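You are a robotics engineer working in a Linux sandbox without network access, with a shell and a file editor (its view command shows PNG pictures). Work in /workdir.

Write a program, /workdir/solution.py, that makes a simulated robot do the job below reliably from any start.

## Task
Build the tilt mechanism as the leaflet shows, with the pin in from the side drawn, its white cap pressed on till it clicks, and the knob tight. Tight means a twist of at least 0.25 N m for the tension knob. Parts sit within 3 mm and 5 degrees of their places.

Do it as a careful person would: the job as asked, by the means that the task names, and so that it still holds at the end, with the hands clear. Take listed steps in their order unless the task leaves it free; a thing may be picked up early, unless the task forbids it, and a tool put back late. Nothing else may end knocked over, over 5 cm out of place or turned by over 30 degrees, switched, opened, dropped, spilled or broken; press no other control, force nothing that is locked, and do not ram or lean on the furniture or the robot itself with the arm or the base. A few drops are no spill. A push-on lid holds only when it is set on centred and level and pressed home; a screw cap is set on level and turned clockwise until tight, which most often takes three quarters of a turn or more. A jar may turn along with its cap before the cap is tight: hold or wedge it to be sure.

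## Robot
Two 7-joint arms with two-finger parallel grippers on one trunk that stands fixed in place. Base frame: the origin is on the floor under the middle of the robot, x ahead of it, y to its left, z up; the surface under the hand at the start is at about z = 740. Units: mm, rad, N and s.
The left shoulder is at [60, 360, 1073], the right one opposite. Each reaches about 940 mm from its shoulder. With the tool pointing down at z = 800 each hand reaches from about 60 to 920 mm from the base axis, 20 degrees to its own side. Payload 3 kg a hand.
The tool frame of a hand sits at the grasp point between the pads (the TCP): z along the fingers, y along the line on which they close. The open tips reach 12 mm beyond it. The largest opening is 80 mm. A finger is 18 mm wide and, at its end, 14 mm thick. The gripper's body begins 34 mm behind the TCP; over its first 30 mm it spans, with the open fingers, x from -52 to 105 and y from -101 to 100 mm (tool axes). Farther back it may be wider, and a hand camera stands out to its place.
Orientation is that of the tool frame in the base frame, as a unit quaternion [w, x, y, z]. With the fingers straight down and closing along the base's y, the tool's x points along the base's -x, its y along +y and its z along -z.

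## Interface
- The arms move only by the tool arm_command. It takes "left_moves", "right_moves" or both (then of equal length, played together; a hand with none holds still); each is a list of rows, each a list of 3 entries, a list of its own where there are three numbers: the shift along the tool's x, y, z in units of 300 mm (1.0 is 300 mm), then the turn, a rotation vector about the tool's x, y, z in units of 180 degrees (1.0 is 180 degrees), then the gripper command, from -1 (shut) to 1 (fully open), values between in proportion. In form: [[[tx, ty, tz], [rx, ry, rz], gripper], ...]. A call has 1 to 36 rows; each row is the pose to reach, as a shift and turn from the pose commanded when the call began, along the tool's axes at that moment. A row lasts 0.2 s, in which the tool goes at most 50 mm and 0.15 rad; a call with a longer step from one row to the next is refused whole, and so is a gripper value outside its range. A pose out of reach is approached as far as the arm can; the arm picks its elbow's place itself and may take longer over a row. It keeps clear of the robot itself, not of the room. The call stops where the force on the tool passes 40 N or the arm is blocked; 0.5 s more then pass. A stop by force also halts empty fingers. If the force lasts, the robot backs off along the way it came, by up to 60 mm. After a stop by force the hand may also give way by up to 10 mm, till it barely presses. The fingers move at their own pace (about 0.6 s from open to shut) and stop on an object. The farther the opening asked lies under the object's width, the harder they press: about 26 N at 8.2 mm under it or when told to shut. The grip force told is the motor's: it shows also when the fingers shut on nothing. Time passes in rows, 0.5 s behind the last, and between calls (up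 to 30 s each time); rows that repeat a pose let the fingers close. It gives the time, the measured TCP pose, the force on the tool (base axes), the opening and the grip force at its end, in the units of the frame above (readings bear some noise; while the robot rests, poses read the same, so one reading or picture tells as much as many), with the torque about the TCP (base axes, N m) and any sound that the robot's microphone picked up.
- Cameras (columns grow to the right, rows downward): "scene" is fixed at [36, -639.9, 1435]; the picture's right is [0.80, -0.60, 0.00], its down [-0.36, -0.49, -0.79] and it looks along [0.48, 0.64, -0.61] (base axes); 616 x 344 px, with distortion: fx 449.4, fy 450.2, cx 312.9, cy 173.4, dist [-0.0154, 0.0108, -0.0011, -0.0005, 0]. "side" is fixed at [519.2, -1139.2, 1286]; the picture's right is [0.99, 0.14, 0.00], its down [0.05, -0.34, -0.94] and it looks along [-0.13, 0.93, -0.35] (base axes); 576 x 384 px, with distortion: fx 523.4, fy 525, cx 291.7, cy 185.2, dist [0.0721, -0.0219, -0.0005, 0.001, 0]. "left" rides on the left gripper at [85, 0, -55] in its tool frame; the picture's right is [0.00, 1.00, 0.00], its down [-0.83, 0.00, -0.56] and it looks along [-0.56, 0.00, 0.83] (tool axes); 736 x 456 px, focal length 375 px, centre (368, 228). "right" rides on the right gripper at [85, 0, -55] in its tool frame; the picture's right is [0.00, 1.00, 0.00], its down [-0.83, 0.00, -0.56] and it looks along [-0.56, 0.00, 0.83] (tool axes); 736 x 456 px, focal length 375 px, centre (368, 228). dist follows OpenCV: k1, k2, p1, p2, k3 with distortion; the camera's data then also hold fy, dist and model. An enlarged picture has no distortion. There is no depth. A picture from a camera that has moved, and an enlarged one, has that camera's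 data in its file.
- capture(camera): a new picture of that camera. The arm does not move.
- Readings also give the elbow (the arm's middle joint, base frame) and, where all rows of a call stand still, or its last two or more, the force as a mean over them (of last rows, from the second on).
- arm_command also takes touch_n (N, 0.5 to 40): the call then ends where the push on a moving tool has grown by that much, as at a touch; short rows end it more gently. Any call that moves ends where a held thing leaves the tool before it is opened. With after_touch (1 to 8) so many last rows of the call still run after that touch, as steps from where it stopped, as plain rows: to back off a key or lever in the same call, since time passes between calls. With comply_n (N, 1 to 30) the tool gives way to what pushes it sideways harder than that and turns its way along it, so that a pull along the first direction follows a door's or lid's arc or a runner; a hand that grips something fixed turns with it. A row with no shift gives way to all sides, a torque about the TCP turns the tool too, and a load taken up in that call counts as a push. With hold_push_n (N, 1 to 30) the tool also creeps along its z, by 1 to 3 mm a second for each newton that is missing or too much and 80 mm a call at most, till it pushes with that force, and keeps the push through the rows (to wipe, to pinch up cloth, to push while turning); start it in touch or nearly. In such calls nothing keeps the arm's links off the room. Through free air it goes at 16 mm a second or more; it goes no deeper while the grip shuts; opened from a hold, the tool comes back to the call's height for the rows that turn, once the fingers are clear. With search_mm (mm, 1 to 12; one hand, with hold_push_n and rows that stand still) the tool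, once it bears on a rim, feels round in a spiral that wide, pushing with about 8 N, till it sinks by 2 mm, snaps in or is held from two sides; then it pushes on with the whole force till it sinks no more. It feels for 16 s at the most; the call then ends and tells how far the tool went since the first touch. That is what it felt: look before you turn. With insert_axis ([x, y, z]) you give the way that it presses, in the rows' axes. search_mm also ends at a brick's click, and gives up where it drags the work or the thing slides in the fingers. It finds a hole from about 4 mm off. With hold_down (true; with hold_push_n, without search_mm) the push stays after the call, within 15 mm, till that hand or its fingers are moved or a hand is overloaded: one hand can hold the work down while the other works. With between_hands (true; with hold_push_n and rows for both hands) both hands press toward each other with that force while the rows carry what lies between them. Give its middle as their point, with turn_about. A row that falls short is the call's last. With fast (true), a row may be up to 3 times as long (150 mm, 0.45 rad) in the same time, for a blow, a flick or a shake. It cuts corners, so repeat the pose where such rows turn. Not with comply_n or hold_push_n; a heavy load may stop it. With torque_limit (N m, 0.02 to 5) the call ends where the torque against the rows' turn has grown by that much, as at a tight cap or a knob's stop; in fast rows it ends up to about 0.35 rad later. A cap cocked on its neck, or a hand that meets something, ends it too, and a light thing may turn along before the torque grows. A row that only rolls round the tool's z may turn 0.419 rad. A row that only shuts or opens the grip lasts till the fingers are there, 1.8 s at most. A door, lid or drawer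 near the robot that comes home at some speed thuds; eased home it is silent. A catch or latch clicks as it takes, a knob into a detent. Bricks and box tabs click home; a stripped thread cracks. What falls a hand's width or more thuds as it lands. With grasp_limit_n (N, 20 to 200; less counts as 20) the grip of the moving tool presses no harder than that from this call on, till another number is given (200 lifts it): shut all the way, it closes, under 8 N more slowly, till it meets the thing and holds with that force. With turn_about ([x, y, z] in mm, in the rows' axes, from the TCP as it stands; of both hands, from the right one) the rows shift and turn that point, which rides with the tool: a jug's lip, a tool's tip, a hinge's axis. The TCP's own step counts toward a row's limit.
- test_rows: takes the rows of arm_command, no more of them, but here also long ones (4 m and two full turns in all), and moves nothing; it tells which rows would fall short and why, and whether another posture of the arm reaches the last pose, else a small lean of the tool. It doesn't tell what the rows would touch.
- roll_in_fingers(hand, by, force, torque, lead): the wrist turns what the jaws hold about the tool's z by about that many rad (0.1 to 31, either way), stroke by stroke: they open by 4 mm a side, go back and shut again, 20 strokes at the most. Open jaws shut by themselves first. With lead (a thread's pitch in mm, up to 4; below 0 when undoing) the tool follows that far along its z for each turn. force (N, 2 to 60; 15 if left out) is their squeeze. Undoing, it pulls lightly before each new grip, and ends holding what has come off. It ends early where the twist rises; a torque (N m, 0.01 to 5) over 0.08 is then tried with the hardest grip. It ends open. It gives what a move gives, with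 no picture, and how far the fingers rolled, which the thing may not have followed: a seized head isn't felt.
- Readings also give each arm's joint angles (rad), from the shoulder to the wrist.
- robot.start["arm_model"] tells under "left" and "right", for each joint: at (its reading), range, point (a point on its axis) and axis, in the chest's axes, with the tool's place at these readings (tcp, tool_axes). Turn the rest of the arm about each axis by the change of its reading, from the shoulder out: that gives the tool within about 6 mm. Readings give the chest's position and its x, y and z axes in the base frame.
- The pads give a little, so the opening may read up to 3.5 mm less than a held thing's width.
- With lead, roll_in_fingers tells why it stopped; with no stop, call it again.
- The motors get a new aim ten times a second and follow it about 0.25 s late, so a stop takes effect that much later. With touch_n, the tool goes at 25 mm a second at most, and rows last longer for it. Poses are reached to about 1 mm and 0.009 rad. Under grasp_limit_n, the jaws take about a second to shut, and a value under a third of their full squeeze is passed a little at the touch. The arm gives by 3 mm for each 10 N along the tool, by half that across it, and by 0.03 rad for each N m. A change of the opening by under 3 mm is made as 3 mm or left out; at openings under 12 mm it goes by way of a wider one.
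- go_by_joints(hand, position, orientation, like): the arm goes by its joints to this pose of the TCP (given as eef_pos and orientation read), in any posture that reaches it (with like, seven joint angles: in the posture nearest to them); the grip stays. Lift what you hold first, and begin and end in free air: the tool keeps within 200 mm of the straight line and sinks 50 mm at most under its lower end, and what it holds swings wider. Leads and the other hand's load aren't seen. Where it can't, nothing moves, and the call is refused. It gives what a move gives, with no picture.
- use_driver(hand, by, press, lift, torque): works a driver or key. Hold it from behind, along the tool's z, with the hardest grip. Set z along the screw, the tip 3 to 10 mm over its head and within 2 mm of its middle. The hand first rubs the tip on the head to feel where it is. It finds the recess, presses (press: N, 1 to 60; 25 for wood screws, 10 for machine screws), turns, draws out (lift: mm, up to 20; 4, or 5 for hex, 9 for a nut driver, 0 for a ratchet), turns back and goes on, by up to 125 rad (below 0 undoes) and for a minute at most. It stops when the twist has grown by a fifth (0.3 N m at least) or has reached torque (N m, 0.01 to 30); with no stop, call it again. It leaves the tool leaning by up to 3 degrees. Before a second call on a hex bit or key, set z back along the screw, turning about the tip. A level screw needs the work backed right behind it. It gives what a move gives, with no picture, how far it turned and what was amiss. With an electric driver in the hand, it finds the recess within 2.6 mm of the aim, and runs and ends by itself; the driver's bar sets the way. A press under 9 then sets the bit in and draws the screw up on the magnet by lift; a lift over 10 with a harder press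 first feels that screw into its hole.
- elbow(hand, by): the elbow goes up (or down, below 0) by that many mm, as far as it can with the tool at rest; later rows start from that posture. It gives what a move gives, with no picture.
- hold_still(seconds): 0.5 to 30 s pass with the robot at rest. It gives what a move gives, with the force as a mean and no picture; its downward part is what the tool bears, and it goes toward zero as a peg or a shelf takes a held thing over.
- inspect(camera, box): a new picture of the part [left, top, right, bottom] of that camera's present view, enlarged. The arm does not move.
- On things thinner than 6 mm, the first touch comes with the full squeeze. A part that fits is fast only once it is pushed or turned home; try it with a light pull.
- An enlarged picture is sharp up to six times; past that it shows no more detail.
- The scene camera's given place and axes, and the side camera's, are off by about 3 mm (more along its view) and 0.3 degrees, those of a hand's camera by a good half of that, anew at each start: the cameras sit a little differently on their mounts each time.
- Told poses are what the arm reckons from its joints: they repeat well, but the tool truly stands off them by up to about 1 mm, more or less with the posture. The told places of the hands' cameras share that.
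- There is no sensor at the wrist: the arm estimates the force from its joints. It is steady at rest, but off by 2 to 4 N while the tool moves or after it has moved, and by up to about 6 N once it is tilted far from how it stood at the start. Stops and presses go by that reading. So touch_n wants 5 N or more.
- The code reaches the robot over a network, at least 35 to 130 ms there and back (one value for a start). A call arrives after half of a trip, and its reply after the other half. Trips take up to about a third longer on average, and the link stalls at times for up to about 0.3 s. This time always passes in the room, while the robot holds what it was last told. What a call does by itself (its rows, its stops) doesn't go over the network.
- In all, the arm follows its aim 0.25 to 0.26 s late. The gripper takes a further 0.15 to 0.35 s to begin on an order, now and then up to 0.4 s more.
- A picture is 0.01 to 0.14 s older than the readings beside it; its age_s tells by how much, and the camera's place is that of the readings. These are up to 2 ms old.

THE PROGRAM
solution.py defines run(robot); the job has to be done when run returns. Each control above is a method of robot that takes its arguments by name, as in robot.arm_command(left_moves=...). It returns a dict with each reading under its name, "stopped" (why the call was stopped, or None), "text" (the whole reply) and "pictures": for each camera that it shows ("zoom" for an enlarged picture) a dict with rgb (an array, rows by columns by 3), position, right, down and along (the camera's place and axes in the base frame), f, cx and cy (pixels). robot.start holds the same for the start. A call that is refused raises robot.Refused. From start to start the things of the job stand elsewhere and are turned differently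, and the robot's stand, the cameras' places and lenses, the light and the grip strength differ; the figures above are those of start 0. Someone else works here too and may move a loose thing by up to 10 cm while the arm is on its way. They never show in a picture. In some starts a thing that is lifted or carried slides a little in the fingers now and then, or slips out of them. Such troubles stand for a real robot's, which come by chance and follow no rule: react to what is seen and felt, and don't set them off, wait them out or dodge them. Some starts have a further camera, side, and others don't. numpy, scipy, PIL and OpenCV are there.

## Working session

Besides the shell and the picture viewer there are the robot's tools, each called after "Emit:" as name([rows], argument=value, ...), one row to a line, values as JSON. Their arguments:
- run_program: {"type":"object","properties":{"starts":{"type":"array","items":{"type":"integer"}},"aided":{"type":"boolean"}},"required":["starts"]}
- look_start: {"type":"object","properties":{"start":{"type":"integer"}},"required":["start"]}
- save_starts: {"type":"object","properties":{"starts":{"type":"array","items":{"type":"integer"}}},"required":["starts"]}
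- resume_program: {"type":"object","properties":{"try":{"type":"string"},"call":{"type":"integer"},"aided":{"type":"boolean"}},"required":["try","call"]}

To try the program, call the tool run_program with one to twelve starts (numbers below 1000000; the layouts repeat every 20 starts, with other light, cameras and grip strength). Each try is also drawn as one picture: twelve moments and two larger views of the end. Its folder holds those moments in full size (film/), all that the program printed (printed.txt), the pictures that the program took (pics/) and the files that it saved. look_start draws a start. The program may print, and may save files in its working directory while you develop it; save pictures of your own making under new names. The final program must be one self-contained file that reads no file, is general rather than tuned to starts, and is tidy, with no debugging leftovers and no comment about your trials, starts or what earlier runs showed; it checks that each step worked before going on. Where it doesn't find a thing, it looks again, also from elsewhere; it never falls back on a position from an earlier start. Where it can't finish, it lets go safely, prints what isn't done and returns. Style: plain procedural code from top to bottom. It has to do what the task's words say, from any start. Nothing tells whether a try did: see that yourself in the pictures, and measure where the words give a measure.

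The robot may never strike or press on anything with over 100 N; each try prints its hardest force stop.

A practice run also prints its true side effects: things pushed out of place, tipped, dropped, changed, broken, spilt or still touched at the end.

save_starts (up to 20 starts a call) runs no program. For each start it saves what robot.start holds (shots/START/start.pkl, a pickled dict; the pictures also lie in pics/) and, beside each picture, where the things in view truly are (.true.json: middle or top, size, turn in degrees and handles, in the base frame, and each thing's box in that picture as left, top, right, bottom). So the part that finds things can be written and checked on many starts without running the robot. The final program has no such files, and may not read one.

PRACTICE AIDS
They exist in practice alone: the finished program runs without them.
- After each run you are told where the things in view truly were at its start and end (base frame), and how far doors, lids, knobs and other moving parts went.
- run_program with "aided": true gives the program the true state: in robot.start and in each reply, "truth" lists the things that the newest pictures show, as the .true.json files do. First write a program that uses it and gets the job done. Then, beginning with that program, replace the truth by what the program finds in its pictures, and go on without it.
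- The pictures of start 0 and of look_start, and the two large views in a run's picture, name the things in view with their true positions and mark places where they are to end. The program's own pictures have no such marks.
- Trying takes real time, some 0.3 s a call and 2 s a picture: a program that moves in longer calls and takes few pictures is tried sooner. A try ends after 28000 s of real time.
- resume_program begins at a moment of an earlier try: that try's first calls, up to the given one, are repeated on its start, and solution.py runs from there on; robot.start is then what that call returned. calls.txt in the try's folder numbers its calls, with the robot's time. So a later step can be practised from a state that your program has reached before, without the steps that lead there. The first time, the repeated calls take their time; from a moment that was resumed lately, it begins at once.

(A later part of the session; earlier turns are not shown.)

```bash
cd /workdir && python kl.py 033_start355 "===== the pin" 8 62 | grep -v "G200 $" | cut -c1-160; echo ...; python kl.py 033_start359 "===== the pin" 8 22 | grep -v "G200 $"| cut -c1-160
```

```text
 [132 t=148] l 3 [543.8 395.3 774.5] yaw -90 F [-1.8 0.7 0.1] Mz 0.09 o 22.3 g 0.1 T8 
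 [134 t=151] l 2 [543.9 395.4 774. ] yaw -90 F [-1.6 -0.4 -0.4] Mz 0.17 o 17.1 g 18.4 G20 
 [135 t=152] l 1 [544.2 395.3 794.5] yaw -90 F [-0.4 1.1 -2.1] Mz 0.02 o 4.9 g 0.0 stopped in row 1 (left hand): the held thing left the tool; the commanded pos
!!!!! SETBACK the pin has slipped out of the fingers
 [137 t=154] l 2 [544. 394.8 865.9] yaw -90 F [-0.5 0. -0.8] Mz -0.06 o 9.0 g 0.1 
 [141 t=161] l 5 [543.7 394.9 1059.7] yaw -90 F [-0.5 1.7 1.2] Mz -0.12 o 80.0 g 0.0 
 [141 t=161] r 5 [540. -340.2 1060.4] yaw -0 F [0.1 0.2 -1.6] Mz 0.1 o 80.0 g 0.0 
 [142 t=164] l 14 [620.3 189.8 1060.7] yaw 0 F [-0.3 2.4 -1.3] Mz 0.07 o 80.0 g 0.1 
 [142 t=164] r 14 [619.8 -190. 1060. ] yaw -0 F [1.2 1. -2. ] Mz -0.1 o 80.0 g 0.0 
 see 043 l pin 0.51 0.52/308 0.51/319 at [544.56 380.03 769.91] yaw -90.3 
 see 044 l pin 0.72 0.72/319 0.40/307 0.28/288 at [544.34 389.7 765.64] yaw -90.4 
 see 045 l pin 0.75 0.75/319 0.41/306 at [544.46 388.82 767.31] yaw -90.4 
 plan pin left ready cost 2.75 [544.46 388.82 767.31] up [-0. 0. 1.] gap 20.0 tilt -0.33 last None
 [148 t=169] r 5 [540.1 -340. 1049.8] yaw 0 F [1.5 1. -0.6] Mz 0.11 o 80.0 g 0.1 
 [149 t=172] l 14 [544.9 403.2 866. ] yaw -90 F [0.1 1.4 -0.8] Mz -0.03 o 80.0 g 0.1 
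 [150 t=173] l 3 [545.3 403.1 950.3] yaw -90 F [-1.3 0.3 -3.6] Mz -0.06 o 80.0 g 0.2 
 [151 t=175] l go_by_joints [545.1 402.8 950.2] yaw -90 F [-0.3 0.6 -0.5] Mz -0.02 o 80.0 g 0.0 
 [152 t=178] l 5 [545. 402.8 866.4] yaw -90 F [0.8 -1. -1.5] Mz -0.11 o 80.0 g 0.0 
 see 046 l pin 0.94 0.94/308 0.44/311 at [544.21 387.87 769.37] yaw -90.4 
 plan pin left ready cost 2.45 [544.21 387.87 769.37] up [-0. 0. 1.] gap 20.0 tilt -0.33 last None
 [156 t=183] l 4 [544.2 402.3 801.2] yaw -91 F [0.5 0.2 0.1] Mz 0.06 o 31.6 g 0.1 T12 
 see 047 l pin 0.91 at [544.57 387.86 769.83] yaw -90.4 
 [159 t=186] l 3 [545.2 402.3 774.7] yaw -90 F [-2.1 1.4 0.5] Mz 0.15 o 21.5 g 0.0 T8 
 [161 t=189] l 2 [545. 402.2 774.5] yaw -90 F [-2.1 1.5 0.5] Mz 0.13 o 17.1 g 17.6 G20 
 [162 t=190] l 1 [544.5 402. 794.5] yaw -91 F [-0.4 0.3 -2.3] Mz -0.23 o 17.1 g 17.7 
 [163 t=191] l 11 [560.3 320.8 794.7] yaw -90 F [-0.7 2.8 -0.1] Mz -0.02 o 11.9 g 0.2 stopped in row 4 (left hand): the held thing left the tool; the commanded 
!!!!! SETBACK the left hand was stopped on its way: stopped in row 4 (left hand): the held thing left the tool; the commanded pose is now the measured one
 [164 t=192] l 1 [559.7 320.6 823.2] yaw -90 F [0.4 1.5 -1.3] Mz -0.07 o 0.0 g 15.1 
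 [167 t=196] l 6 [560.6 321.3 1060.5] yaw -90 F [-1.6 -0.6 -0.6] Mz 0.09 o 0.0 g 15.0 
 [167 t=196] r 6 [540.2 -340.1 1059.9] yaw -0 F [0.5 0.4 -1.8] Mz 0.17 o 80.0 g 0.0 
 [168 t=199] l 14 [620.5 189.3 1060. ] yaw -0 F [-1.8 2.2 -1. ] Mz 0.02 o 0.0 g 14.8 
 [168 t=199] r 14 [619.6 -189.7 1059.9] yaw -0 F [0. 1.6 -1.2] Mz 0.04 o 80.0 g 0.1 
 see 048 l pin 0.32 0.32/319 0.25/306 at [543.32 379.17 769.12] yaw -88.8 
 see 049 l pin 0.51 0.51/322 0.50/286 0.25/302 up [0.24 -0. 0.97] at [543.08 369.06 758.03] yaw -88.3 
 see 050 l pin 0.51 0.51/321 0.38/316 up [0.3 -0. 0.95] at [542.73 370.81 753.56] yaw -87.9 
 see 051 l pin 0.53 0.53/314 0.52/320 0.41/314 at [748.85 3.53 766.61] yaw -97.9 
 see 052 l pin 0.51 0.51/315 0.50/324 at [748.45 2.33 766.98] yaw -99.6 
 see 053 l pin 0.56 0.56/300 0.54/306 0.40/321 up [-0.2 -0.02 0.98] at [813.66 -63.99 765.58] yaw -37.1 
 see 054 l pin 0.50 0.50/304 0.28/310 up [-0.18 -0.02 0.98] at [818.1 -68.49 758.79] yaw -36.8 
 see 055 r pin 0.31 0.31/185 0.24/178 0.23/192 at [934.4 -401.81 741.25] yaw 157.4 
 see 056 r pin 0.43 0.43/288 0.40/294 0.40/149 at [889.22 -21.46 731.54] yaw 42.6 
 see 057 r pin 0.42 0.44/209 0.43/135 0.42/318 at [863.08 -31.6 764.34] yaw -178.2 
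 see 058 r pin 0.45 0.45/320 0.34/308 at [863.77 -31.17 763.77] yaw -178.3 
 [182 t=209] l 1 [620.4 189.6 1060.1] yaw -0 F [-2.1 2.2 -1. ] Mz 0.07 o 0.0 g 14.5 
 [182 t=209] r 1 [619.4 -189.7 1059.9] yaw -0 F [-0.1 1.5 -1.1] Mz 0.03 o 80.0 g 0.0 
 [183 t=210] l 5 [450.3 190. 1059.4] yaw 0 F [0.3 1. -0.4] Mz 0.0 o 0.0 g 14.4 
 [183 t=210] r 5 [450.2 -190.1 1059.2] yaw -0 F [1.7 0. -1.4] Mz -0.05 o 80.0 g 0.0 
 see 059 l pin 0.26 0.26/320 0.20/307 at [541.92 376.99 769.27] yaw -84.9 
 see 060 l pin 0.66 0.66/320 0.44/295 0.26/319 up [0.18 0.01 0.98] at [541.85 359.57 765.79] yaw -85.9 
 see 061 l pin 0.64 0.64/318 0.40/306 up [0.18 0.01 0.98] at [541.72 359.3 766.47] yaw -86.1 
 plan pin left ready cost 14.28 [541.72 359.3 766.47] up [0.18 0. 0.98] gap -2.8 tilt -0.51 last None
...
 [141 t=165] l 3 [596.3 494.2 773.6] yaw -90 F [-0.1 -0.6 1.9] Mz 0.06 o 21.6 g 0.0 T8 
 [143 t=167] l 2 [595.3 494.2 773.2] yaw -90 F [-1.4 1. 1.5] Mz -0.05 o 17.0 g 17.9 G20 
 [144 t=168] l 1 [595.8 494. 792.4] yaw -90 F [0. 1. -0.8] Mz 0.02 o 17.0 g 17.6 
 [145 t=170] l 14 [600.2 397.4 794.9] yaw -90 F [0.3 1. -0.7] Mz -0.03 o 0.5 g 0.0 stopped in row 5 (left hand): the held thing left the tool; the commanded pos
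!!!!! SETBACK the pin has slipped out of the fingers
 [146 t=170] l 2 [599.6 397.5 866.5] yaw -90 F [-0.4 -0.1 0.1] Mz 0.1 o 0.5 g 0.0 
 [150 t=176] l 5 [599.8 397.9 1059.7] yaw -90 F [0.3 -0.9 -0.2] Mz 0.06 o 80.0 g 0.1 
 [150 t=176] r 5 [539.7 -240.5 1059.6] yaw -0 F [-0.2 0.1 -0.7] Mz 0.06 o 80.0 g 0.2 
 [151 t=180] l 14 [619.3 190.1 1060.3] yaw 0 F [0.5 -0.5 -1.6] Mz -0.01 o 80.0 g 0.1 
 [151 t=180] r 14 [620. -190.2 1060.1] yaw -0 F [0.2 0.5 -0.5] Mz 0.04 o 80.0 g 0.1 
 see 050 l pin 0.30 0.30/322 0.22/319 at [593.11 481.4 771.91] yaw -89.9 
 see 051 l pin 0.48 0.48/318 0.36/316 0.26/289 at [595.5 461.93 738.03] yaw -89.6 
 see 052 l pin 0.47 0.47/318 0.33/306 at [594.78 455.65 746.83] yaw -89.8 
 see 053 l pin 0.33 0.33/283 0.31/245 0.29/150 at [586.43 -56.46 774.21] yaw 2.9 
 see 054 r pin 0.77 0.77/145 0.73/137 0.24/262 at [881.91 -31.81 810.59] yaw -165.4 
 see 055 r pin 0.76 0.76/147 0.42/227 at [881.31 -32.16 811.55] yaw -165.5 
!!!!! SETBACK neither hand can take the pin
```

```bash
cd /workdir && ls && wc -l p*.py && cat p5_job.py
```

```text
__pycache__
bak
body.py
build.sh
debug.py
dev.py
ed.py
exp.py
exp_drop.py
inject.py
inject.txt
kl.py
layouts.pkl
lg.sh
lg2.sh
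lib.py
mklayouts.py
mkresume.sh
models0.py
montage.py
off.py
p1_geom.py
p2_parts.py
p3_arm.py
p4_find.py
p5_job.py
pics
plan.py
resume.py
runs
shots
show_truth.py
solution.py
start0
t1.py
t10.py
t11.py
t12.py
t13.py
t14.py
t15.py
t16.py
t16b.py
t17.py
t18.py
t19.py
t2.py
t20.py
t21.py
t3.py
t4.py
t5.py
t6.py
t7.py
t8.py
t9.py
  287 p1_geom.py
  133 p2_parts.py
  188 p3_arm.py
  333 p4_find.py
  635 p5_job.py
    7 plan.py
 1583 total


# ---------------------------------------------------------------- planning

OVER_ALL = TABLE + MAT + BOLT_TOP + 27      # at this height an empty hand is clear of every part
JAW_ROOM = 14                               # the jaws open this much wider than a part
DETOUR = 9                                  # the cost of setting a part down on its way
YAWS = np.array([0, 1, -1, 2, -2, 3, -3, 4, -4, 5, -5, 6]) * PI / 6


def obstacles(but=None):
    """Points on all that is known to be on the table, but for the part at one place and its cradle."""
    things = [(CRADLES[name], T) for name, T in state.cradles.items() if but is None or apart(T, but) > 8]
    things += [(SHAPES[name], T) for name, T in scenery() if T is not but]
    return np.concatenate([state.leaflet] + [cloud(shape, T) for shape, T in things])


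def clearance(T, boxes, points):
    """The distance, up to 20 mm, from boxes in the frame T to the nearest of the points; below 0 for one within."""
    p = apply(inv(T), points)
    p = p[((p > boxes[:, ::2].min(0) - 20) & (p < boxes[:, 1::2].max(0) + 20)).all(1), None]
    beyond = np.maximum(boxes[:, ::2] - p, p - boxes[:, 1::2])
    return (length(np.maximum(beyond, 0)) + np.minimum(beyond.max(2), 0)).min(initial=20)


def lowest(T):
    """The height of the lowest corner of a hand at tool pose T."""
    return T[2, 3] + (hand_boxes(0, 80).reshape(-1, 3, 2) * T[2, :3, None]).min(2).sum(1).min()


def off_ground(T):
    """The tool pose, raised as far as it takes to keep the hand off the ground."""
    return shifted(T, (0, 0, max(0, ground(T) + 1.2 - lowest(T))))


def rest_pose(hand):
    return down((540, state.places["mat"][0][1, 3] + SIDE[hand] * 380, 1050))


def easiest(hand, name, poses, points):
    """The cost and the number of the tool pose that the arm reaches best, with the most room round it
    and the fewest failed tries."""
    boxes, costs = hand_boxes(PARTS[name].width, PARTS[name].width + JAW_ROOM), []
    for T in poses:
        gap, (stretch, underside) = clearance(T, boxes, points), wrist(hand, T)
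        usable = stretch < 705 and underside > TABLE + 50 and length((T - rest_pose(OTHER[hand]))[:2, 3]) > 230
        tries = sum(apart(T, old) < 20 for old in state.tried)
        costs.append(4 * max(0, 1 - gap / 16) ** 2 + 6 * (gap < 2) + 0.15 * wrist_turn(hand, T)[1] ** 2 + 2 * tries
                     + (stretch / 700) ** 8 + apart(tool(hand), T) / 1000 if usable else np.inf)
    for k in np.argsort(costs):
        if costs[k] < np.inf and all(posture(hand, shifted(poses[k], (0, 0, up))) is not None for up in (0, 110)):
            return costs[k], k
    return np.inf, 0


def cheapest(plans):
    return min(plans, key=lambda plan: plan.cost, default=SimpleNamespace(cost=np.inf))


def plan_grasp(name, places, target, grips, hands):
    """The best way to take a part from one of the places to the target (None: anywhere)."""
    folds, plans = PARTS[name].folds, []
    for place in places:
        points = obstacles(but=place)
        for hand in hands:
            for rank, grip in enumerate(grips):
                cost, k = easiest(hand, name, [place @ fold @ grip for fold in folds], points)
                if target is None:
                    cost += DETOUR
                elif cost < np.inf:
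                    cost += easiest(hand, name, [target @ fold @ grip for fold in folds], points)[0]
                plans.append(SimpleNamespace(cost=cost + 0.4 * rank, hand=hand, place=place, grip=folds[k] @ grip,
                                             ready=target is not None, last_tilt=None))
    return cheapest(plans)


def plan_righting(name, place):
    """The best way to take a part that lies tipped over so that tilting the hand turns it toward upright."""
    axis, points, plans = place[:3, 0 if name in CRADLES else 2], obstacles(but=place), []
    period = PI if name in ("stop", "spring", *CRADLES) else 2 * PI
    for yaw in YAWS if abs(axis[2]) > 0.88 else np.arctan2(axis[1], axis[0]) + np.array([0, PI]):
        pitch = np.arctan2(axis[:2] @ (np.cos(yaw), np.sin(yaw)), axis[2]) - PI / 2 * (name in CRADLES)
        for tilt in (-0.55, -0.4, -0.2, 0, 0.3, 0.6, 0.9):
            aimed = down(apply(place, HUBS[name]), yaw, tilt)
            grasp, wanted = off_ground(aimed), tilt - pitch + period * np.arange(-1, 3)
            left_over = np.abs(wanted - np.clip(wanted, -0.55, 1.2))
            last = np.clip(wanted[left_over.argmin()], -0.55, 1.2)
            extra = DETOUR + 3 * left_over.min() + 3 * max(0, last - 1) + 0.3 * abs(last) + (apart(grasp, aimed) / 10) ** 4
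            plans += [SimpleNamespace(cost=easiest(hand, name, [grasp], points)[0] + extra, hand=hand, place=place,
                                      grip=inv(place) @ grasp, ready=False, last_tilt=last) for hand in SIDE]
    return cheapest(plans)


def plan_pick(name, target, grips, hands):
    """The best way to take a part to the target, or else to take it at all."""
    places, large = locate(name), name in ("plate", "housing")
    upright = [T for T in places if T[2, 2] > (0.8 if large else 0.97)]
    plan = plan_grasp(name, upright, target, grips, hands)
    if plan.cost > DETOUR:
        tipped = [T for T in places if not large or name == "housing" and T[2, 2] < 0.97]
        plan = cheapest([plan, plan_grasp(name, upright, None, PARTS[name].grips, SIDE)]
                        + [plan_righting(name, T) for T in tipped])
    if plan.cost == np.inf:
        raise Setback(f"neither hand can take the {name}")
    return plan


def free_places(name, lean):
    """Poses on the bare table beside the mat where a part that leans so has room, the nearest to the mat first."""
    mat, near = state.places["mat"][0], cKDTree(obstacles()[:, :2])
    spots = [(x, y) for x in range(-170, 71, 30) for y in range(-420, 421, 30)]
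    for spot in sorted(spots, key=lambda spot: length(np.add(spot, (60, 0)))):
        for yaw in YAWS:
            T = resting(name, flat(*(mat[:2, 3] + spot), 0, yaw) @ lean @ pose(-MIDDLES[name]))
            outline = cloud(SHAPES[name], T)[::3]
            off_mat = (np.abs(apply(inv(mat), outline)[:, :2]) > (138, 118)).any(1).all()
            if off_mat and near.query(outline[:, :2])[0].min() > 25:
                yield T


def work_place():
    """Where the plate is to stand: on the mat, bolt end away, with room round it and in both arms' reach."""
    mat, near = state.places["mat"][0], cKDTree(obstacles(but=next(iter(state.places["plate"]), None))[:, :2])
    outline = trace(SHAPES["plate"][0]["section"], 0, 6)[:, :2]
    sides = np.array([(x, y) for x in (-30, 0, 30) for y in (-90, -60, 60, 90)])

    def cost(at):
        gaps = np.array([near.query(at + points)[0].min() for points in (outline, sides)])
        far = [length(at + (BOLT_X, 0) - shoulder[:2]) - 740 for shoulder in SHOULDER.values()]
        return length(at - mat[:2, 3]) + 3 * max(0, *far) + np.maximum(0, 25 - gaps) ** 2 @ (1, 0.3)
    spots = [mat[:2, 3] + (x, y) for x in range(-66, 31, 6) for y in range(-60, 61, 6)]
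    return flat(*min(spots, key=cost), TABLE + MAT)


# ---------------------------------------------------------------- carrying

def rise(hand, z):
    if tool(hand)[2, 3] < z - 3:
        go(hand, at_height(tool(hand), z), 6)


def raise_elbow(hand):
    """Bring an elbow that has drifted sideways back upright, high above the work."""
    if abs(state.reading[hand + "_joint angles"][2]) > 0.6:
        rise(hand, 950)
        q = posture(hand, tool(hand))
        if q is not None:
            with suppress(Setback):
                call("go_by_joints", hand=hand, position=state.reading[hand + "_eef_pos"],
                     orientation=state.reading[hand + "_orientation"], like=q.tolist())
            check_hold(hand)


def clear_height(hand, T, points):
    """The least height at which the hand passes a pose: over everything if it is empty, else low over what is there."""
    bodies, z = [(np.eye(4), hand_boxes(0, 80))], OVER_ALL
    if hand in state.held:
        held = state.held[hand]
        bodies.append((held.pose, BOUNDS[held.name].reshape(1, 6)))
        z = T[2, 3] + TABLE + 22 - min(lowest(T), cloud(SHAPES[held.name], T @ held.pose)[:, 2].min())
    while z < 1060 and min(clearance(at_height(T, z) @ at, boxes, points) for at, boxes in bodies) < 12:
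        z += 6
    return z + state.headroom


def travel(hand, goal):
    """Go across to the goal, or to the least clear height above it, rising where something is in the way."""
    raise_elbow(hand)
    points, poses = obstacles(), [tool(hand)] + way(hand, tool(hand), goal, 22 if hand in state.held else 36)
    z = np.array([clear_height(hand, T, points) for T in poses])
    end = at_height(goal, max(z[-1], goal[2, 3]))
    z[0], z[-1] = max(z[0], tool(hand)[2, 3]), end[2, 3]
    z = np.max([z, np.r_[z[1:], 0], np.r_[0, z[:-1]]], 0)
    z = np.minimum(np.maximum.accumulate(z), np.maximum.accumulate(z[::-1])[::-1])
    z = [np.max(z - 24 * np.abs(np.arange(len(z)) - k)) for k in range(len(z))]
    rise(hand, z[0])
    stopped = follow({hand: [at_height(T, height) for T, height in zip(poses[1:], z[1:])]})
    if stopped:
        state.headroom = min(state.headroom + 30, 60)
        raise Setback(f"the {hand} hand was stopped on its way: {stopped}")
    raise_elbow(hand)
    if apart(tool(hand), end) > 6:
        go(hand, end, 6, 20)


def rest(hand):
    if apart(tool(hand), rest_pose(hand)) > 10:
        travel(hand, rest_pose(hand))


def approach(hand, goal):
    """Travel to the goal with the other hand out of the way."""
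    rest(OTHER[hand])
    travel(hand, goal)


def forget(name, place):
    state.places[name] = [old for old in state.places[name] if old is not place]


def hover_over(name, target, grips, hands):
    """Bring a hand over a part, and see that it is there. Tells the plan for taking it."""
    for looks_taken in range(7):
        plan = plan_pick(name, target, grips, hands)
        hand, grasp = plan.hand, plan.place @ plan.grip
        if looks_taken and apart(tool(hand), at_height(grasp, tool(hand)[2, 3])) < 30:
            return plan
        state.jaws[hand] = 80.0
        state.tried.append(grasp)
        approach(hand, grasp)
        state.tried.pop()
        if in_sight(camera_view(hand), apply(plan.place, MIDDLES[name]) - (0, 0, 15)):
            T, share = see(hand, name, plan.place, 2.5, spin=0.04, starts=LOOKS[name].alike, reach=5)
            forget(name, plan.place)
            state.places[name] += [settled(name, T)] * (share > sure(name))
        notice(hand)
    raise Setback(f"the {name} does not stay in its place")


def pick_up(name, target, grips, hands):
    """Take a part, if possible in a grip in which it can reach the target. Tells the hand."""
    plan, part = hover_over(name, target, grips, hands), PARTS[name]
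    hand = plan.hand
    state.tried.append(plan.place @ plan.grip)
    set_jaws(hand, part.width + JAW_ROOM)
    grasp = off_ground(plan.place @ plan.grip)
    creep(hand, shifted(grasp, 28 * ((0, 0, 1) - grasp[2, 1] * grasp[:3, 1])))
    T, share = see(hand, name, plan.place)
    if share < sure(name) - 0.05 or apart(T, plan.place) > 10:
        forget(name, plan.place)
        raise Setback(f"the {name} is not under the hand")
    T = settled(name, T)
    grasp = off_ground(shifted(plan.place @ plan.grip, apply(T, HUBS[name]) - apply(plan.place, HUBS[name]))
                       if abs(T[2, 2]) < 0.97 else T @ plan.grip)
    if name in CRADLES:
        set_jaws(hand, part.width + 4)      # the fingers pass over the lugs of a cradle, not beside them
    move({hand: grasp}, 10, touch_n=8)
    if apart(tool(hand), grasp) > 4:
        raise Setback(f"the fingers met something beside the {name}")
    set_jaws(hand, part.width + 4)
    set_jaws(hand, 0, 20)
    if not -5 < opening(hand) - part.width < 9:
        set_jaws(hand, part.width + JAW_ROOM)
        raise Setback(f"the fingers missed the {name}")
    if part.force > 20:
        set_jaws(hand, 0, part.force)
    state.tried.pop()
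    taken = inv(tool(hand)) @ T
    lean = np.eye(4) if plan.last_tilt is None else pose(turn=six(down((0, 0, 0), 0, plan.last_tilt) @ taken)[3:])
    state.held[hand] = SimpleNamespace(name=name, pose=taken, taken=taken, source=T, ready=plan.ready, lean=lean)
    forget(name, plan.place)
    if apart(T, target) > 90:
        rise(hand, tool(hand)[2, 3] + 20)
    return hand


def let_go(hand):
    """Open the jaws and go straight up. Tells where the part was left."""
    held = state.held.pop(hand)
    T = tool(hand) @ held.pose
    set_jaws(hand, opening(hand) + JAW_ROOM - 2)
    go(hand, shifted(tool(hand), (0, 0, 55)), 6, 20)
    return T


def set_down(hand, place):
    """Carry the held part to a place, lower it till it or the hand is down, and let it go."""
    held = state.held[hand]
    approach(hand, off_ground(place @ inv(held.pose)))
    seen = check_grip(hand)
    goal = off_ground(shifted(place, (0, 0, -1.5)) @ inv(held.pose))
    if seen:
        creep(hand, at_height(goal, max(tool(hand)[2, 3], goal[2, 3] + 10)), 6)
    move({hand: goal}, 2.5, touch_n=8)
    if seen and tool(hand)[2, 3] > goal[2, 3] + 7:
        go(hand, shifted(tool(hand), (0, 0, 60)), 6, 20)
        notice(hand)
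        raise Setback(f"something is in the way of the {held.name}")
    state.places[held.name].append(resting(held.name, level(let_go(hand))))


def put_aside(hand, will_do=lambda place: True):
    """Set the held part down on a free place that will do, or else where it came from."""
    held, points = state.held[hand], obstacles()
    places = (T for most in (2, 5) for T in free_places(held.name, held.lean)
              if easiest(hand, held.name, [off_ground(T @ inv(held.pose))], points)[0] < most
              and will_do(resting(held.name, level(T))))
    set_down(hand, next(places, held.source))


def fetch(name, target, grips=None, hands=SIDE):
    """Get a part in hand for the target, if need be by way of a place from which it can be taken so."""
    grips = grips or PARTS[name].grips
    for _ in range(5):
        hand = holder(name) or pick_up(name, target, grips, hands)
        if state.held[hand].ready:
            return hand
        put_aside(hand, lambda place: plan_grasp(name, [place], target, grips, hands).cost < DETOUR)
    raise Setback(f"the {name} can't be taken so that it reaches its place")


# ---------------------------------------------------------------- the steps of the leaflet

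NUDGES = [(0, 0), (0, 0), (1, 0), (-1, 0), (0, 1), (0, -1)]      # mm off the aim, try after try


def place_plate():
    """Stand the plate so that the left hand reaches the pin's side and the right hand the cap's."""
    if not holder("plate") and apart(locate("plate")[0], work_place()) < 12:
        return
    place = work_place()
    hand = fetch("plate", place)
    set_down(hand, place)
    check_plate(hand)
    if apart(plate(), place) > 20:
        raise Setback("the plate does not stand where it should")


def short_of(name, seat, by):
    """The pose of a part that has this far to go to its seat."""
    return plate() @ seat @ pose((-by, 0, 0) if name in CRADLES else (0, 0, by))


def still_to_go(name, seat, T):
    """How far a part at pose T has to go to its seat, and how far it is off the line that leads there."""
    x, y, z = (inv(plate() @ seat) @ T)[:3, 3]
    return (-x, np.hypot(y, z)) if name in CRADLES else (z, np.hypot(x, y))


def held_short(hand, seat):
    """How far the held part has to go to its seat."""
    return still_to_go(state.held[hand].name, seat, tool(hand) @ state.held[hand].pose)[0]


def tool_short_of(hand, seat, by):
    return short_of(state.held[hand].name, seat, by) @ inv(state.held[hand].pose)


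def has_shifted(held):
    """Whether a part sits in the fingers far otherwise than it was taken, a turn about its own upright aside."""
    taken = held.taken @ flat(0, 0, 0, yaw_of(inv(held.taken) @ held.pose))
    return (np.abs(six(held.pose @ inv(taken))) > (7, 7, 7, 0.2, 0.2, 0.2)).any()


def line_up(hand, seat):
    """Bring the held part in line with its seat, a little before it meets anything. Tells the seat as it is aimed at."""
    held = state.held[hand]
    folds, back = PARTS[held.name].folds, PARTS[held.name].entry + 12
    to_go, aside = still_to_go(held.name, seat, tool(hand) @ held.pose)
    if aside < 6 and -3 < to_go < back - 3:
        go(hand, shifted(tool(hand), (short_of(held.name, seat, back) - short_of(held.name, seat, to_go))[:3, 3]), 6, 10)
    cost, k = easiest(hand, held.name, [tool_short_of(hand, seat @ fold, 0) for fold in folds], obstacles())
    seat, held.ready = seat @ folds[k], cost < np.inf
    if not held.ready:
        raise Setback(f"the {hand} hand can't bring the {held.name} to its place")
    if apart(tool(hand), tool_short_of(hand, seat, back)) > 25:
        approach(hand, tool_short_of(hand, seat, back))
    for _ in range(3):
        check_plate(hand)
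        held.ready = check_grip(hand) and not has_shifted(held)
        if not held.ready:
            raise Setback(f"the {held.name} has shifted in the fingers")
        if apart(tool(hand), tool_short_of(hand, seat, back)) < 10:
            break
        creep(hand, at_height(tool_short_of(hand, seat, back), tool(hand)[2, 3]), 6)
        creep(hand, tool_short_of(hand, seat, back))
    return seat


def lower_onto(hand, seat):
    """Lower the held part over its peg or the bolt, down to its seat."""
    name = state.held[hand].name
    part = PARTS[name]
    for nudge in NUDGES:
        aim = pose((*nudge, 0)) @ line_up(hand, seat)
        creep(hand, tool_short_of(hand, aim, part.entry + 3), 0.8)
        for push in (8, 16):
            move({hand: tool_short_of(hand, aim, part.drop - 1.5)}, 10, touch_n=push)
            if held_short(hand, aim) < part.drop + 2:
                return
            if held_short(hand, aim) > part.entry - 4:
                break
    raise Setback(f"the {name} does not go on")


def check_seated(hand, name, seat, last):
    """Look whether a part that left the fingers at pose last is in its seat; if it isn't, it counts as loose again."""
    seat = seat @ flat(0, 0, 0, yaw_of(inv(plate() @ seat) @ last) * (len(PARTS[name].folds) > 1))
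    state.built.append((name, seat))
    check_plate(hand)
    T, share = see(hand, name, plate() @ seat, tilt=0.03)
    if share < sure(name):
        on_the_way = [inv(plate() @ seat) @ short_of(name, seat, by) for by in np.arange(0, PARTS[name].entry + 6, 6)]
        T, share = max((T, share), see(hand, name, plate() @ seat, 3, 0.1, starts=on_the_way, reach=6), key=lambda m: m[1])
    off = six(inv(plate() @ seat) @ T)
    if share < sure(name) - 0.1 or length(off[:3]) > 3 or length(off[3:5]) > 0.08:
        state.built.pop()
        state.places[name] += [settled(name, T)] * (share > sure(name))
        raise Setback(f"the {name} is not in its seat")


def is_built(name, seat):
    """Whether a part is in its seat already; one that slipped out of the fingers there may have gone into it."""
    locate("plate")
    hand, last = state.slipped.pop(name, (None, None))
    if hand and still_to_go(name, seat, last)[1] < 15:
        check_seated(hand, name, seat, last)
    return any(kind == name and length((T - seat)[:2, 3]) < 10 for kind, T in state.built)


def stack(name, seat):
    """Fetch a part that goes on from above, and seat it."""
    if not is_built(name, seat):
        hand = fetch(name, short_of(name, seat, PARTS[name].drop))
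        lower_onto(hand, seat)
        check_seated(hand, name, seat, let_go(hand))


def slide_in(hand, seat, stages, enough):
    """Push the held pin or cap toward its seat in stages, looking after each whether the plate gave way instead,
    till it has no more than enough to go; then open the jaws. Tells where it was left."""
    held = state.held[hand]
    for sideways, up in NUDGES:
        aim = line_up(hand, seat) @ pose((0, sideways, up))
        outside = tool(hand)
        creep(hand, tool_short_of(hand, aim, PARTS[held.name].entry + 3.5), 0.8)
        try:
            for stage in stages:
                move({hand: tool_short_of(hand, aim, stage)}, 10, touch_n=9)
                check_plate(hand)
                if held_short(hand, aim) > stage + 3:
                    break
            if held_short(hand, aim) < enough:
                return let_go(hand)
        finally:
            if hand in state.held:
                go(hand, outside, 6, 10)
    raise Setback(f"the {held.name} does not slide to its place")


def fingertips_at(name, gap):
    """The tool pose with the shut fingertips this far behind the seated pin's head or the cap.
    The hands lean apart, so that both wrists have room."""
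    lean = down((0, 0, 0), 0, -0.55 if name == "pin" else -0.33)
    return short_of(name, SEATS[name], gap - BOUNDS[name][0, 0]) @ lean @ pose((8.6, 0, -9.5))


def bring_fingertips(hand, name):
    """Set the shut fingertips against the pin's head or the cap."""
    set_jaws(hand, 0, 20)
    if apart(tool(hand), fingertips_at(name, 0)) > 25:
        travel(hand, fingertips_at(name, 14))
        check_plate(hand)
        creep(hand, fingertips_at(name, 14))
        check_plate(hand)
    move({hand: fingertips_at(name, 0.3)}, 10, touch_n=8)


def insert_pin():
    """Push the pin from the left through cheeks and housing."""
    seat = SEATS["pin"]
    if not is_built("pin", seat):
        hand = fetch("pin", plate() @ seat, hands=["left"])
        last = slide_in(hand, seat, (PARTS["pin"].entry - 13, 30, 6, -0.5), 9)
        if still_to_go("pin", seat, last)[0] > 1.5:
            bring_fingertips(hand, "pin")
            go(hand, shifted(fingertips_at("pin", 5), (0, 0, 50)), 6, 20)
        check_seated(hand, "pin", seat, last)


def fit_cap():
    """Slide the cap on the pin's tip, and press head and cap together between the fingertips till it clicks."""
    seat = SEATS["cap"]
    if not is_built("cap", seat):
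        line_up(fetch("cap", plate() @ seat, hands=["right"]), seat)
        bring_fingertips("left", "pin")
        state.clicked = False
        slide_in("right", seat, (0,), PARTS["cap"].entry - 6)
        state.built.append(("cap", seat))
    bring_fingertips("left", "pin")
    bring_fingertips("right", "cap")
    inward = {hand: -SIDE[hand] * plate()[:3, 1] for hand in SIDE}
    for _ in range(14):
        squeeze = np.mean([-inward[hand] @ state.reading[hand + "_force"] for hand in SIDE])
        if state.clicked or abs(squeeze) > 33:
            break
        call("arm_command", **{hand + "_moves": [row(hand, pose(0.8 * inward[hand] @ tool(hand)[:3, :3]))] * 2
                               for hand in SIDE})
    move({hand: shifted(tool(hand), -15 * inward[hand]) for hand in SIDE}, 10)
    state.jaws.update(left=40, right=40)
    move({hand: shifted(tool(hand), (0, 0, 50)) for hand in SIDE}, 20)
    check_plate("right")
    T, share = see("right", "cap", plate() @ seat, tilt=0.03)
    if not state.clicked or share > sure("cap") and still_to_go("cap", seat, T)[0] > 2.5:
        state.clicked, state.slipped["cap"] = False, ("right", plate() @ state.built.pop()[1])
        raise Setback("the cap has not clicked home")


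def straddle_knob(hand):
    """Put the open fingers on two opposite flats of the knob, in the middle of the wrist's range.
    Tells how far the knob has to go down its thread."""
    set_jaws(hand, 68)
    if length((tool(hand) - plate() @ SEATS["knob"])[:2, 3]) > 12:
        approach(hand, plate() @ SEATS["knob"] @ down((0, 0, 60)))
    check_plate(hand)
    last = plate() @ state.built[-1][1]
    knob, share = see(hand, "knob", last, 2, 0.02, starts=LOOKS["knob"].alike, reach=5)
    if share < sure("knob") - 0.1:
        state.built.pop()
        state.slipped["knob"] = hand, last
        raise Setback("the knob is not seen on the bolt")
    state.built[-1] = "knob", inv(plate()) @ knob
    grasps = [level(knob) @ fold @ PARTS["knob"].grips[0] for fold in PARTS["knob"].folds]
    grasp = min(grasps, key=lambda T: abs(wrist_turn(hand, T)[1] - 0.5))
    creep(hand, grasp, 1.2)
    return (knob - plate())[2, 3] - KNOB_HOME_Z


def roll(hand, by):
    stopped = call("roll_in_fingers", hand=hand, by=by, force=20, torque=0.35, lead=THREAD_PITCH)["stopped"]
    state.jaws[hand] = min(80, opening(hand))
    state.built[-1] = "knob", inv(plate()) @ level(tool(hand) @ inv(PARTS["knob"].grips[0]))
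    return stopped


def twists(hand, count):
    return np.array([call("hold_still", seconds=0.5)[hand + "_torque"][2] for _ in range(count)])


def tighten(hand):
    """Turn the straddled knob in small steps, bearing down to keep the plate still. Tells whether it got tight.
    The reading swings between the twist at which the knob gives and lower ones, so the second highest counts."""
    unloaded, tight = twists(hand, 3).mean(), False
    set_jaws(hand, PARTS["knob"].width + 4)
    set_jaws(hand, 0, 20)
    set_jaws(hand, 0)
    for _ in range(7):
        rows = [row(hand, flat(0, 0, 0, angle)) for angle in (0, 0, 0.05, 0.1, 0.15, 0.15)]
        call("arm_command", hold_push_n=22, **{hand + "_moves": rows})
        tight = np.sort(twists(hand, 10))[-2] - unloaded > SURELY_TIGHT
        if tight:
            break
    set_jaws(hand, 68)
    rise(hand, OVER_ALL + 56)
    return tight


def fit_knob():
    """Set the knob on the bolt, run it down, and turn it, bearing down to keep the plate still, till it is tight."""
    if not is_built("knob", SEATS["knob"]):
        hand = state.turning_hand = fetch("knob", plate() @ SEATS["knob"], PARTS["knob"].grips[:1])
        lower_onto(hand, SEATS["knob"])
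        state.built.append(("knob", inv(plate()) @ tool(hand) @ state.held.pop(hand).pose))
        roll(hand, 2 * PI)
    hand = state.turning_hand
    for _ in range(8):
        to_turn = straddle_knob(hand) / THREAD_PITCH * 2 * PI
        if roll(hand, float(np.clip(to_turn + 3, 3, 16))) and to_turn < 14:
            break
    for _ in range(3):
        if straddle_knob(hand) > 2:
            raise Setback("the knob has not run down the bolt")
        if tighten(hand):
            return
    raise Setback("the knob does not get tight")


# ---------------------------------------------------------------- the job

def clear_hands():
    """After a setback, lift both hands off the work, and open those that are empty."""
    for hand in SIDE:
        try:
            if hand not in state.held and opening(hand) > 3:
                set_jaws(hand, max(opening(hand) + 4, state.jaws[hand]))
            rise(hand, clear_height(hand, tool(hand), obstacles()))
            if hand not in state.held:
                set_jaws(hand, 80)
        except Setback as why:
            print(why)


def attempt(what, step, *arguments):
    """Do a step, again after each setback or fault. Tells whether it worked."""
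    state.headroom = 0
    for _ in range(8):
        try:
            step(*arguments)
            return True
        except Exception as why:
            print(f"{what}: {why}")
            clear_hands()
    return False


def leave():
    """Put down what is still held, and take the hands away."""
    for hand in list(state.held):
        put_aside(hand)
    for hand in SIDE:
        if state.places["mat"]:
            rest(hand)


def begin(robot):
    vars(state).update(
        robot=robot, reading=robot.start, jaws={hand: 80.0 for hand in SIDE}, clicked=False, turning_hand="right",
        cameras={hand: SimpleNamespace(share=-1) for hand in SIDE}, grey={}, white=np.zeros(CELLS), mat_score=0,
        places={name: [] for name in LOOKS}, cradles={}, leaflet=np.zeros((0, 3)), held={}, slipped={}, built=[],
        tried=[])
    state.aim = {hand: tool(hand) for hand in SIDE}
    for hand in SIDE:
        calibrate(hand)


STEPS = [("finding the parts", survey, 3),
         ("placing the plate", place_plate),
         ("the first rubber stop", stack, "stop", SEATS["stops"][0]),
         ("the second rubber stop", stack, "stop", SEATS["stops"][1]),
         ("the housing", stack, "housing", SEATS["housing"]),
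         ("the pin", insert_pin),
         ("the cap", fit_cap),
         ("the cup", stack, "cup", SEATS["cup"]),
         ("the spring", stack, "spring", SEATS["spring"]),
         ("the cover", stack, "cover", SEATS["cover"]),
         ("the knob", fit_knob)]


def run(robot):
    begin(robot)
    steps = list(STEPS)
    while steps and attempt(*steps[0]):
        steps.pop(0)
    attempt("leaving", leave)
    print("Not done: " + ", ".join(step[0] for step in steps) if steps else "The tilt mechanism is built.")
```

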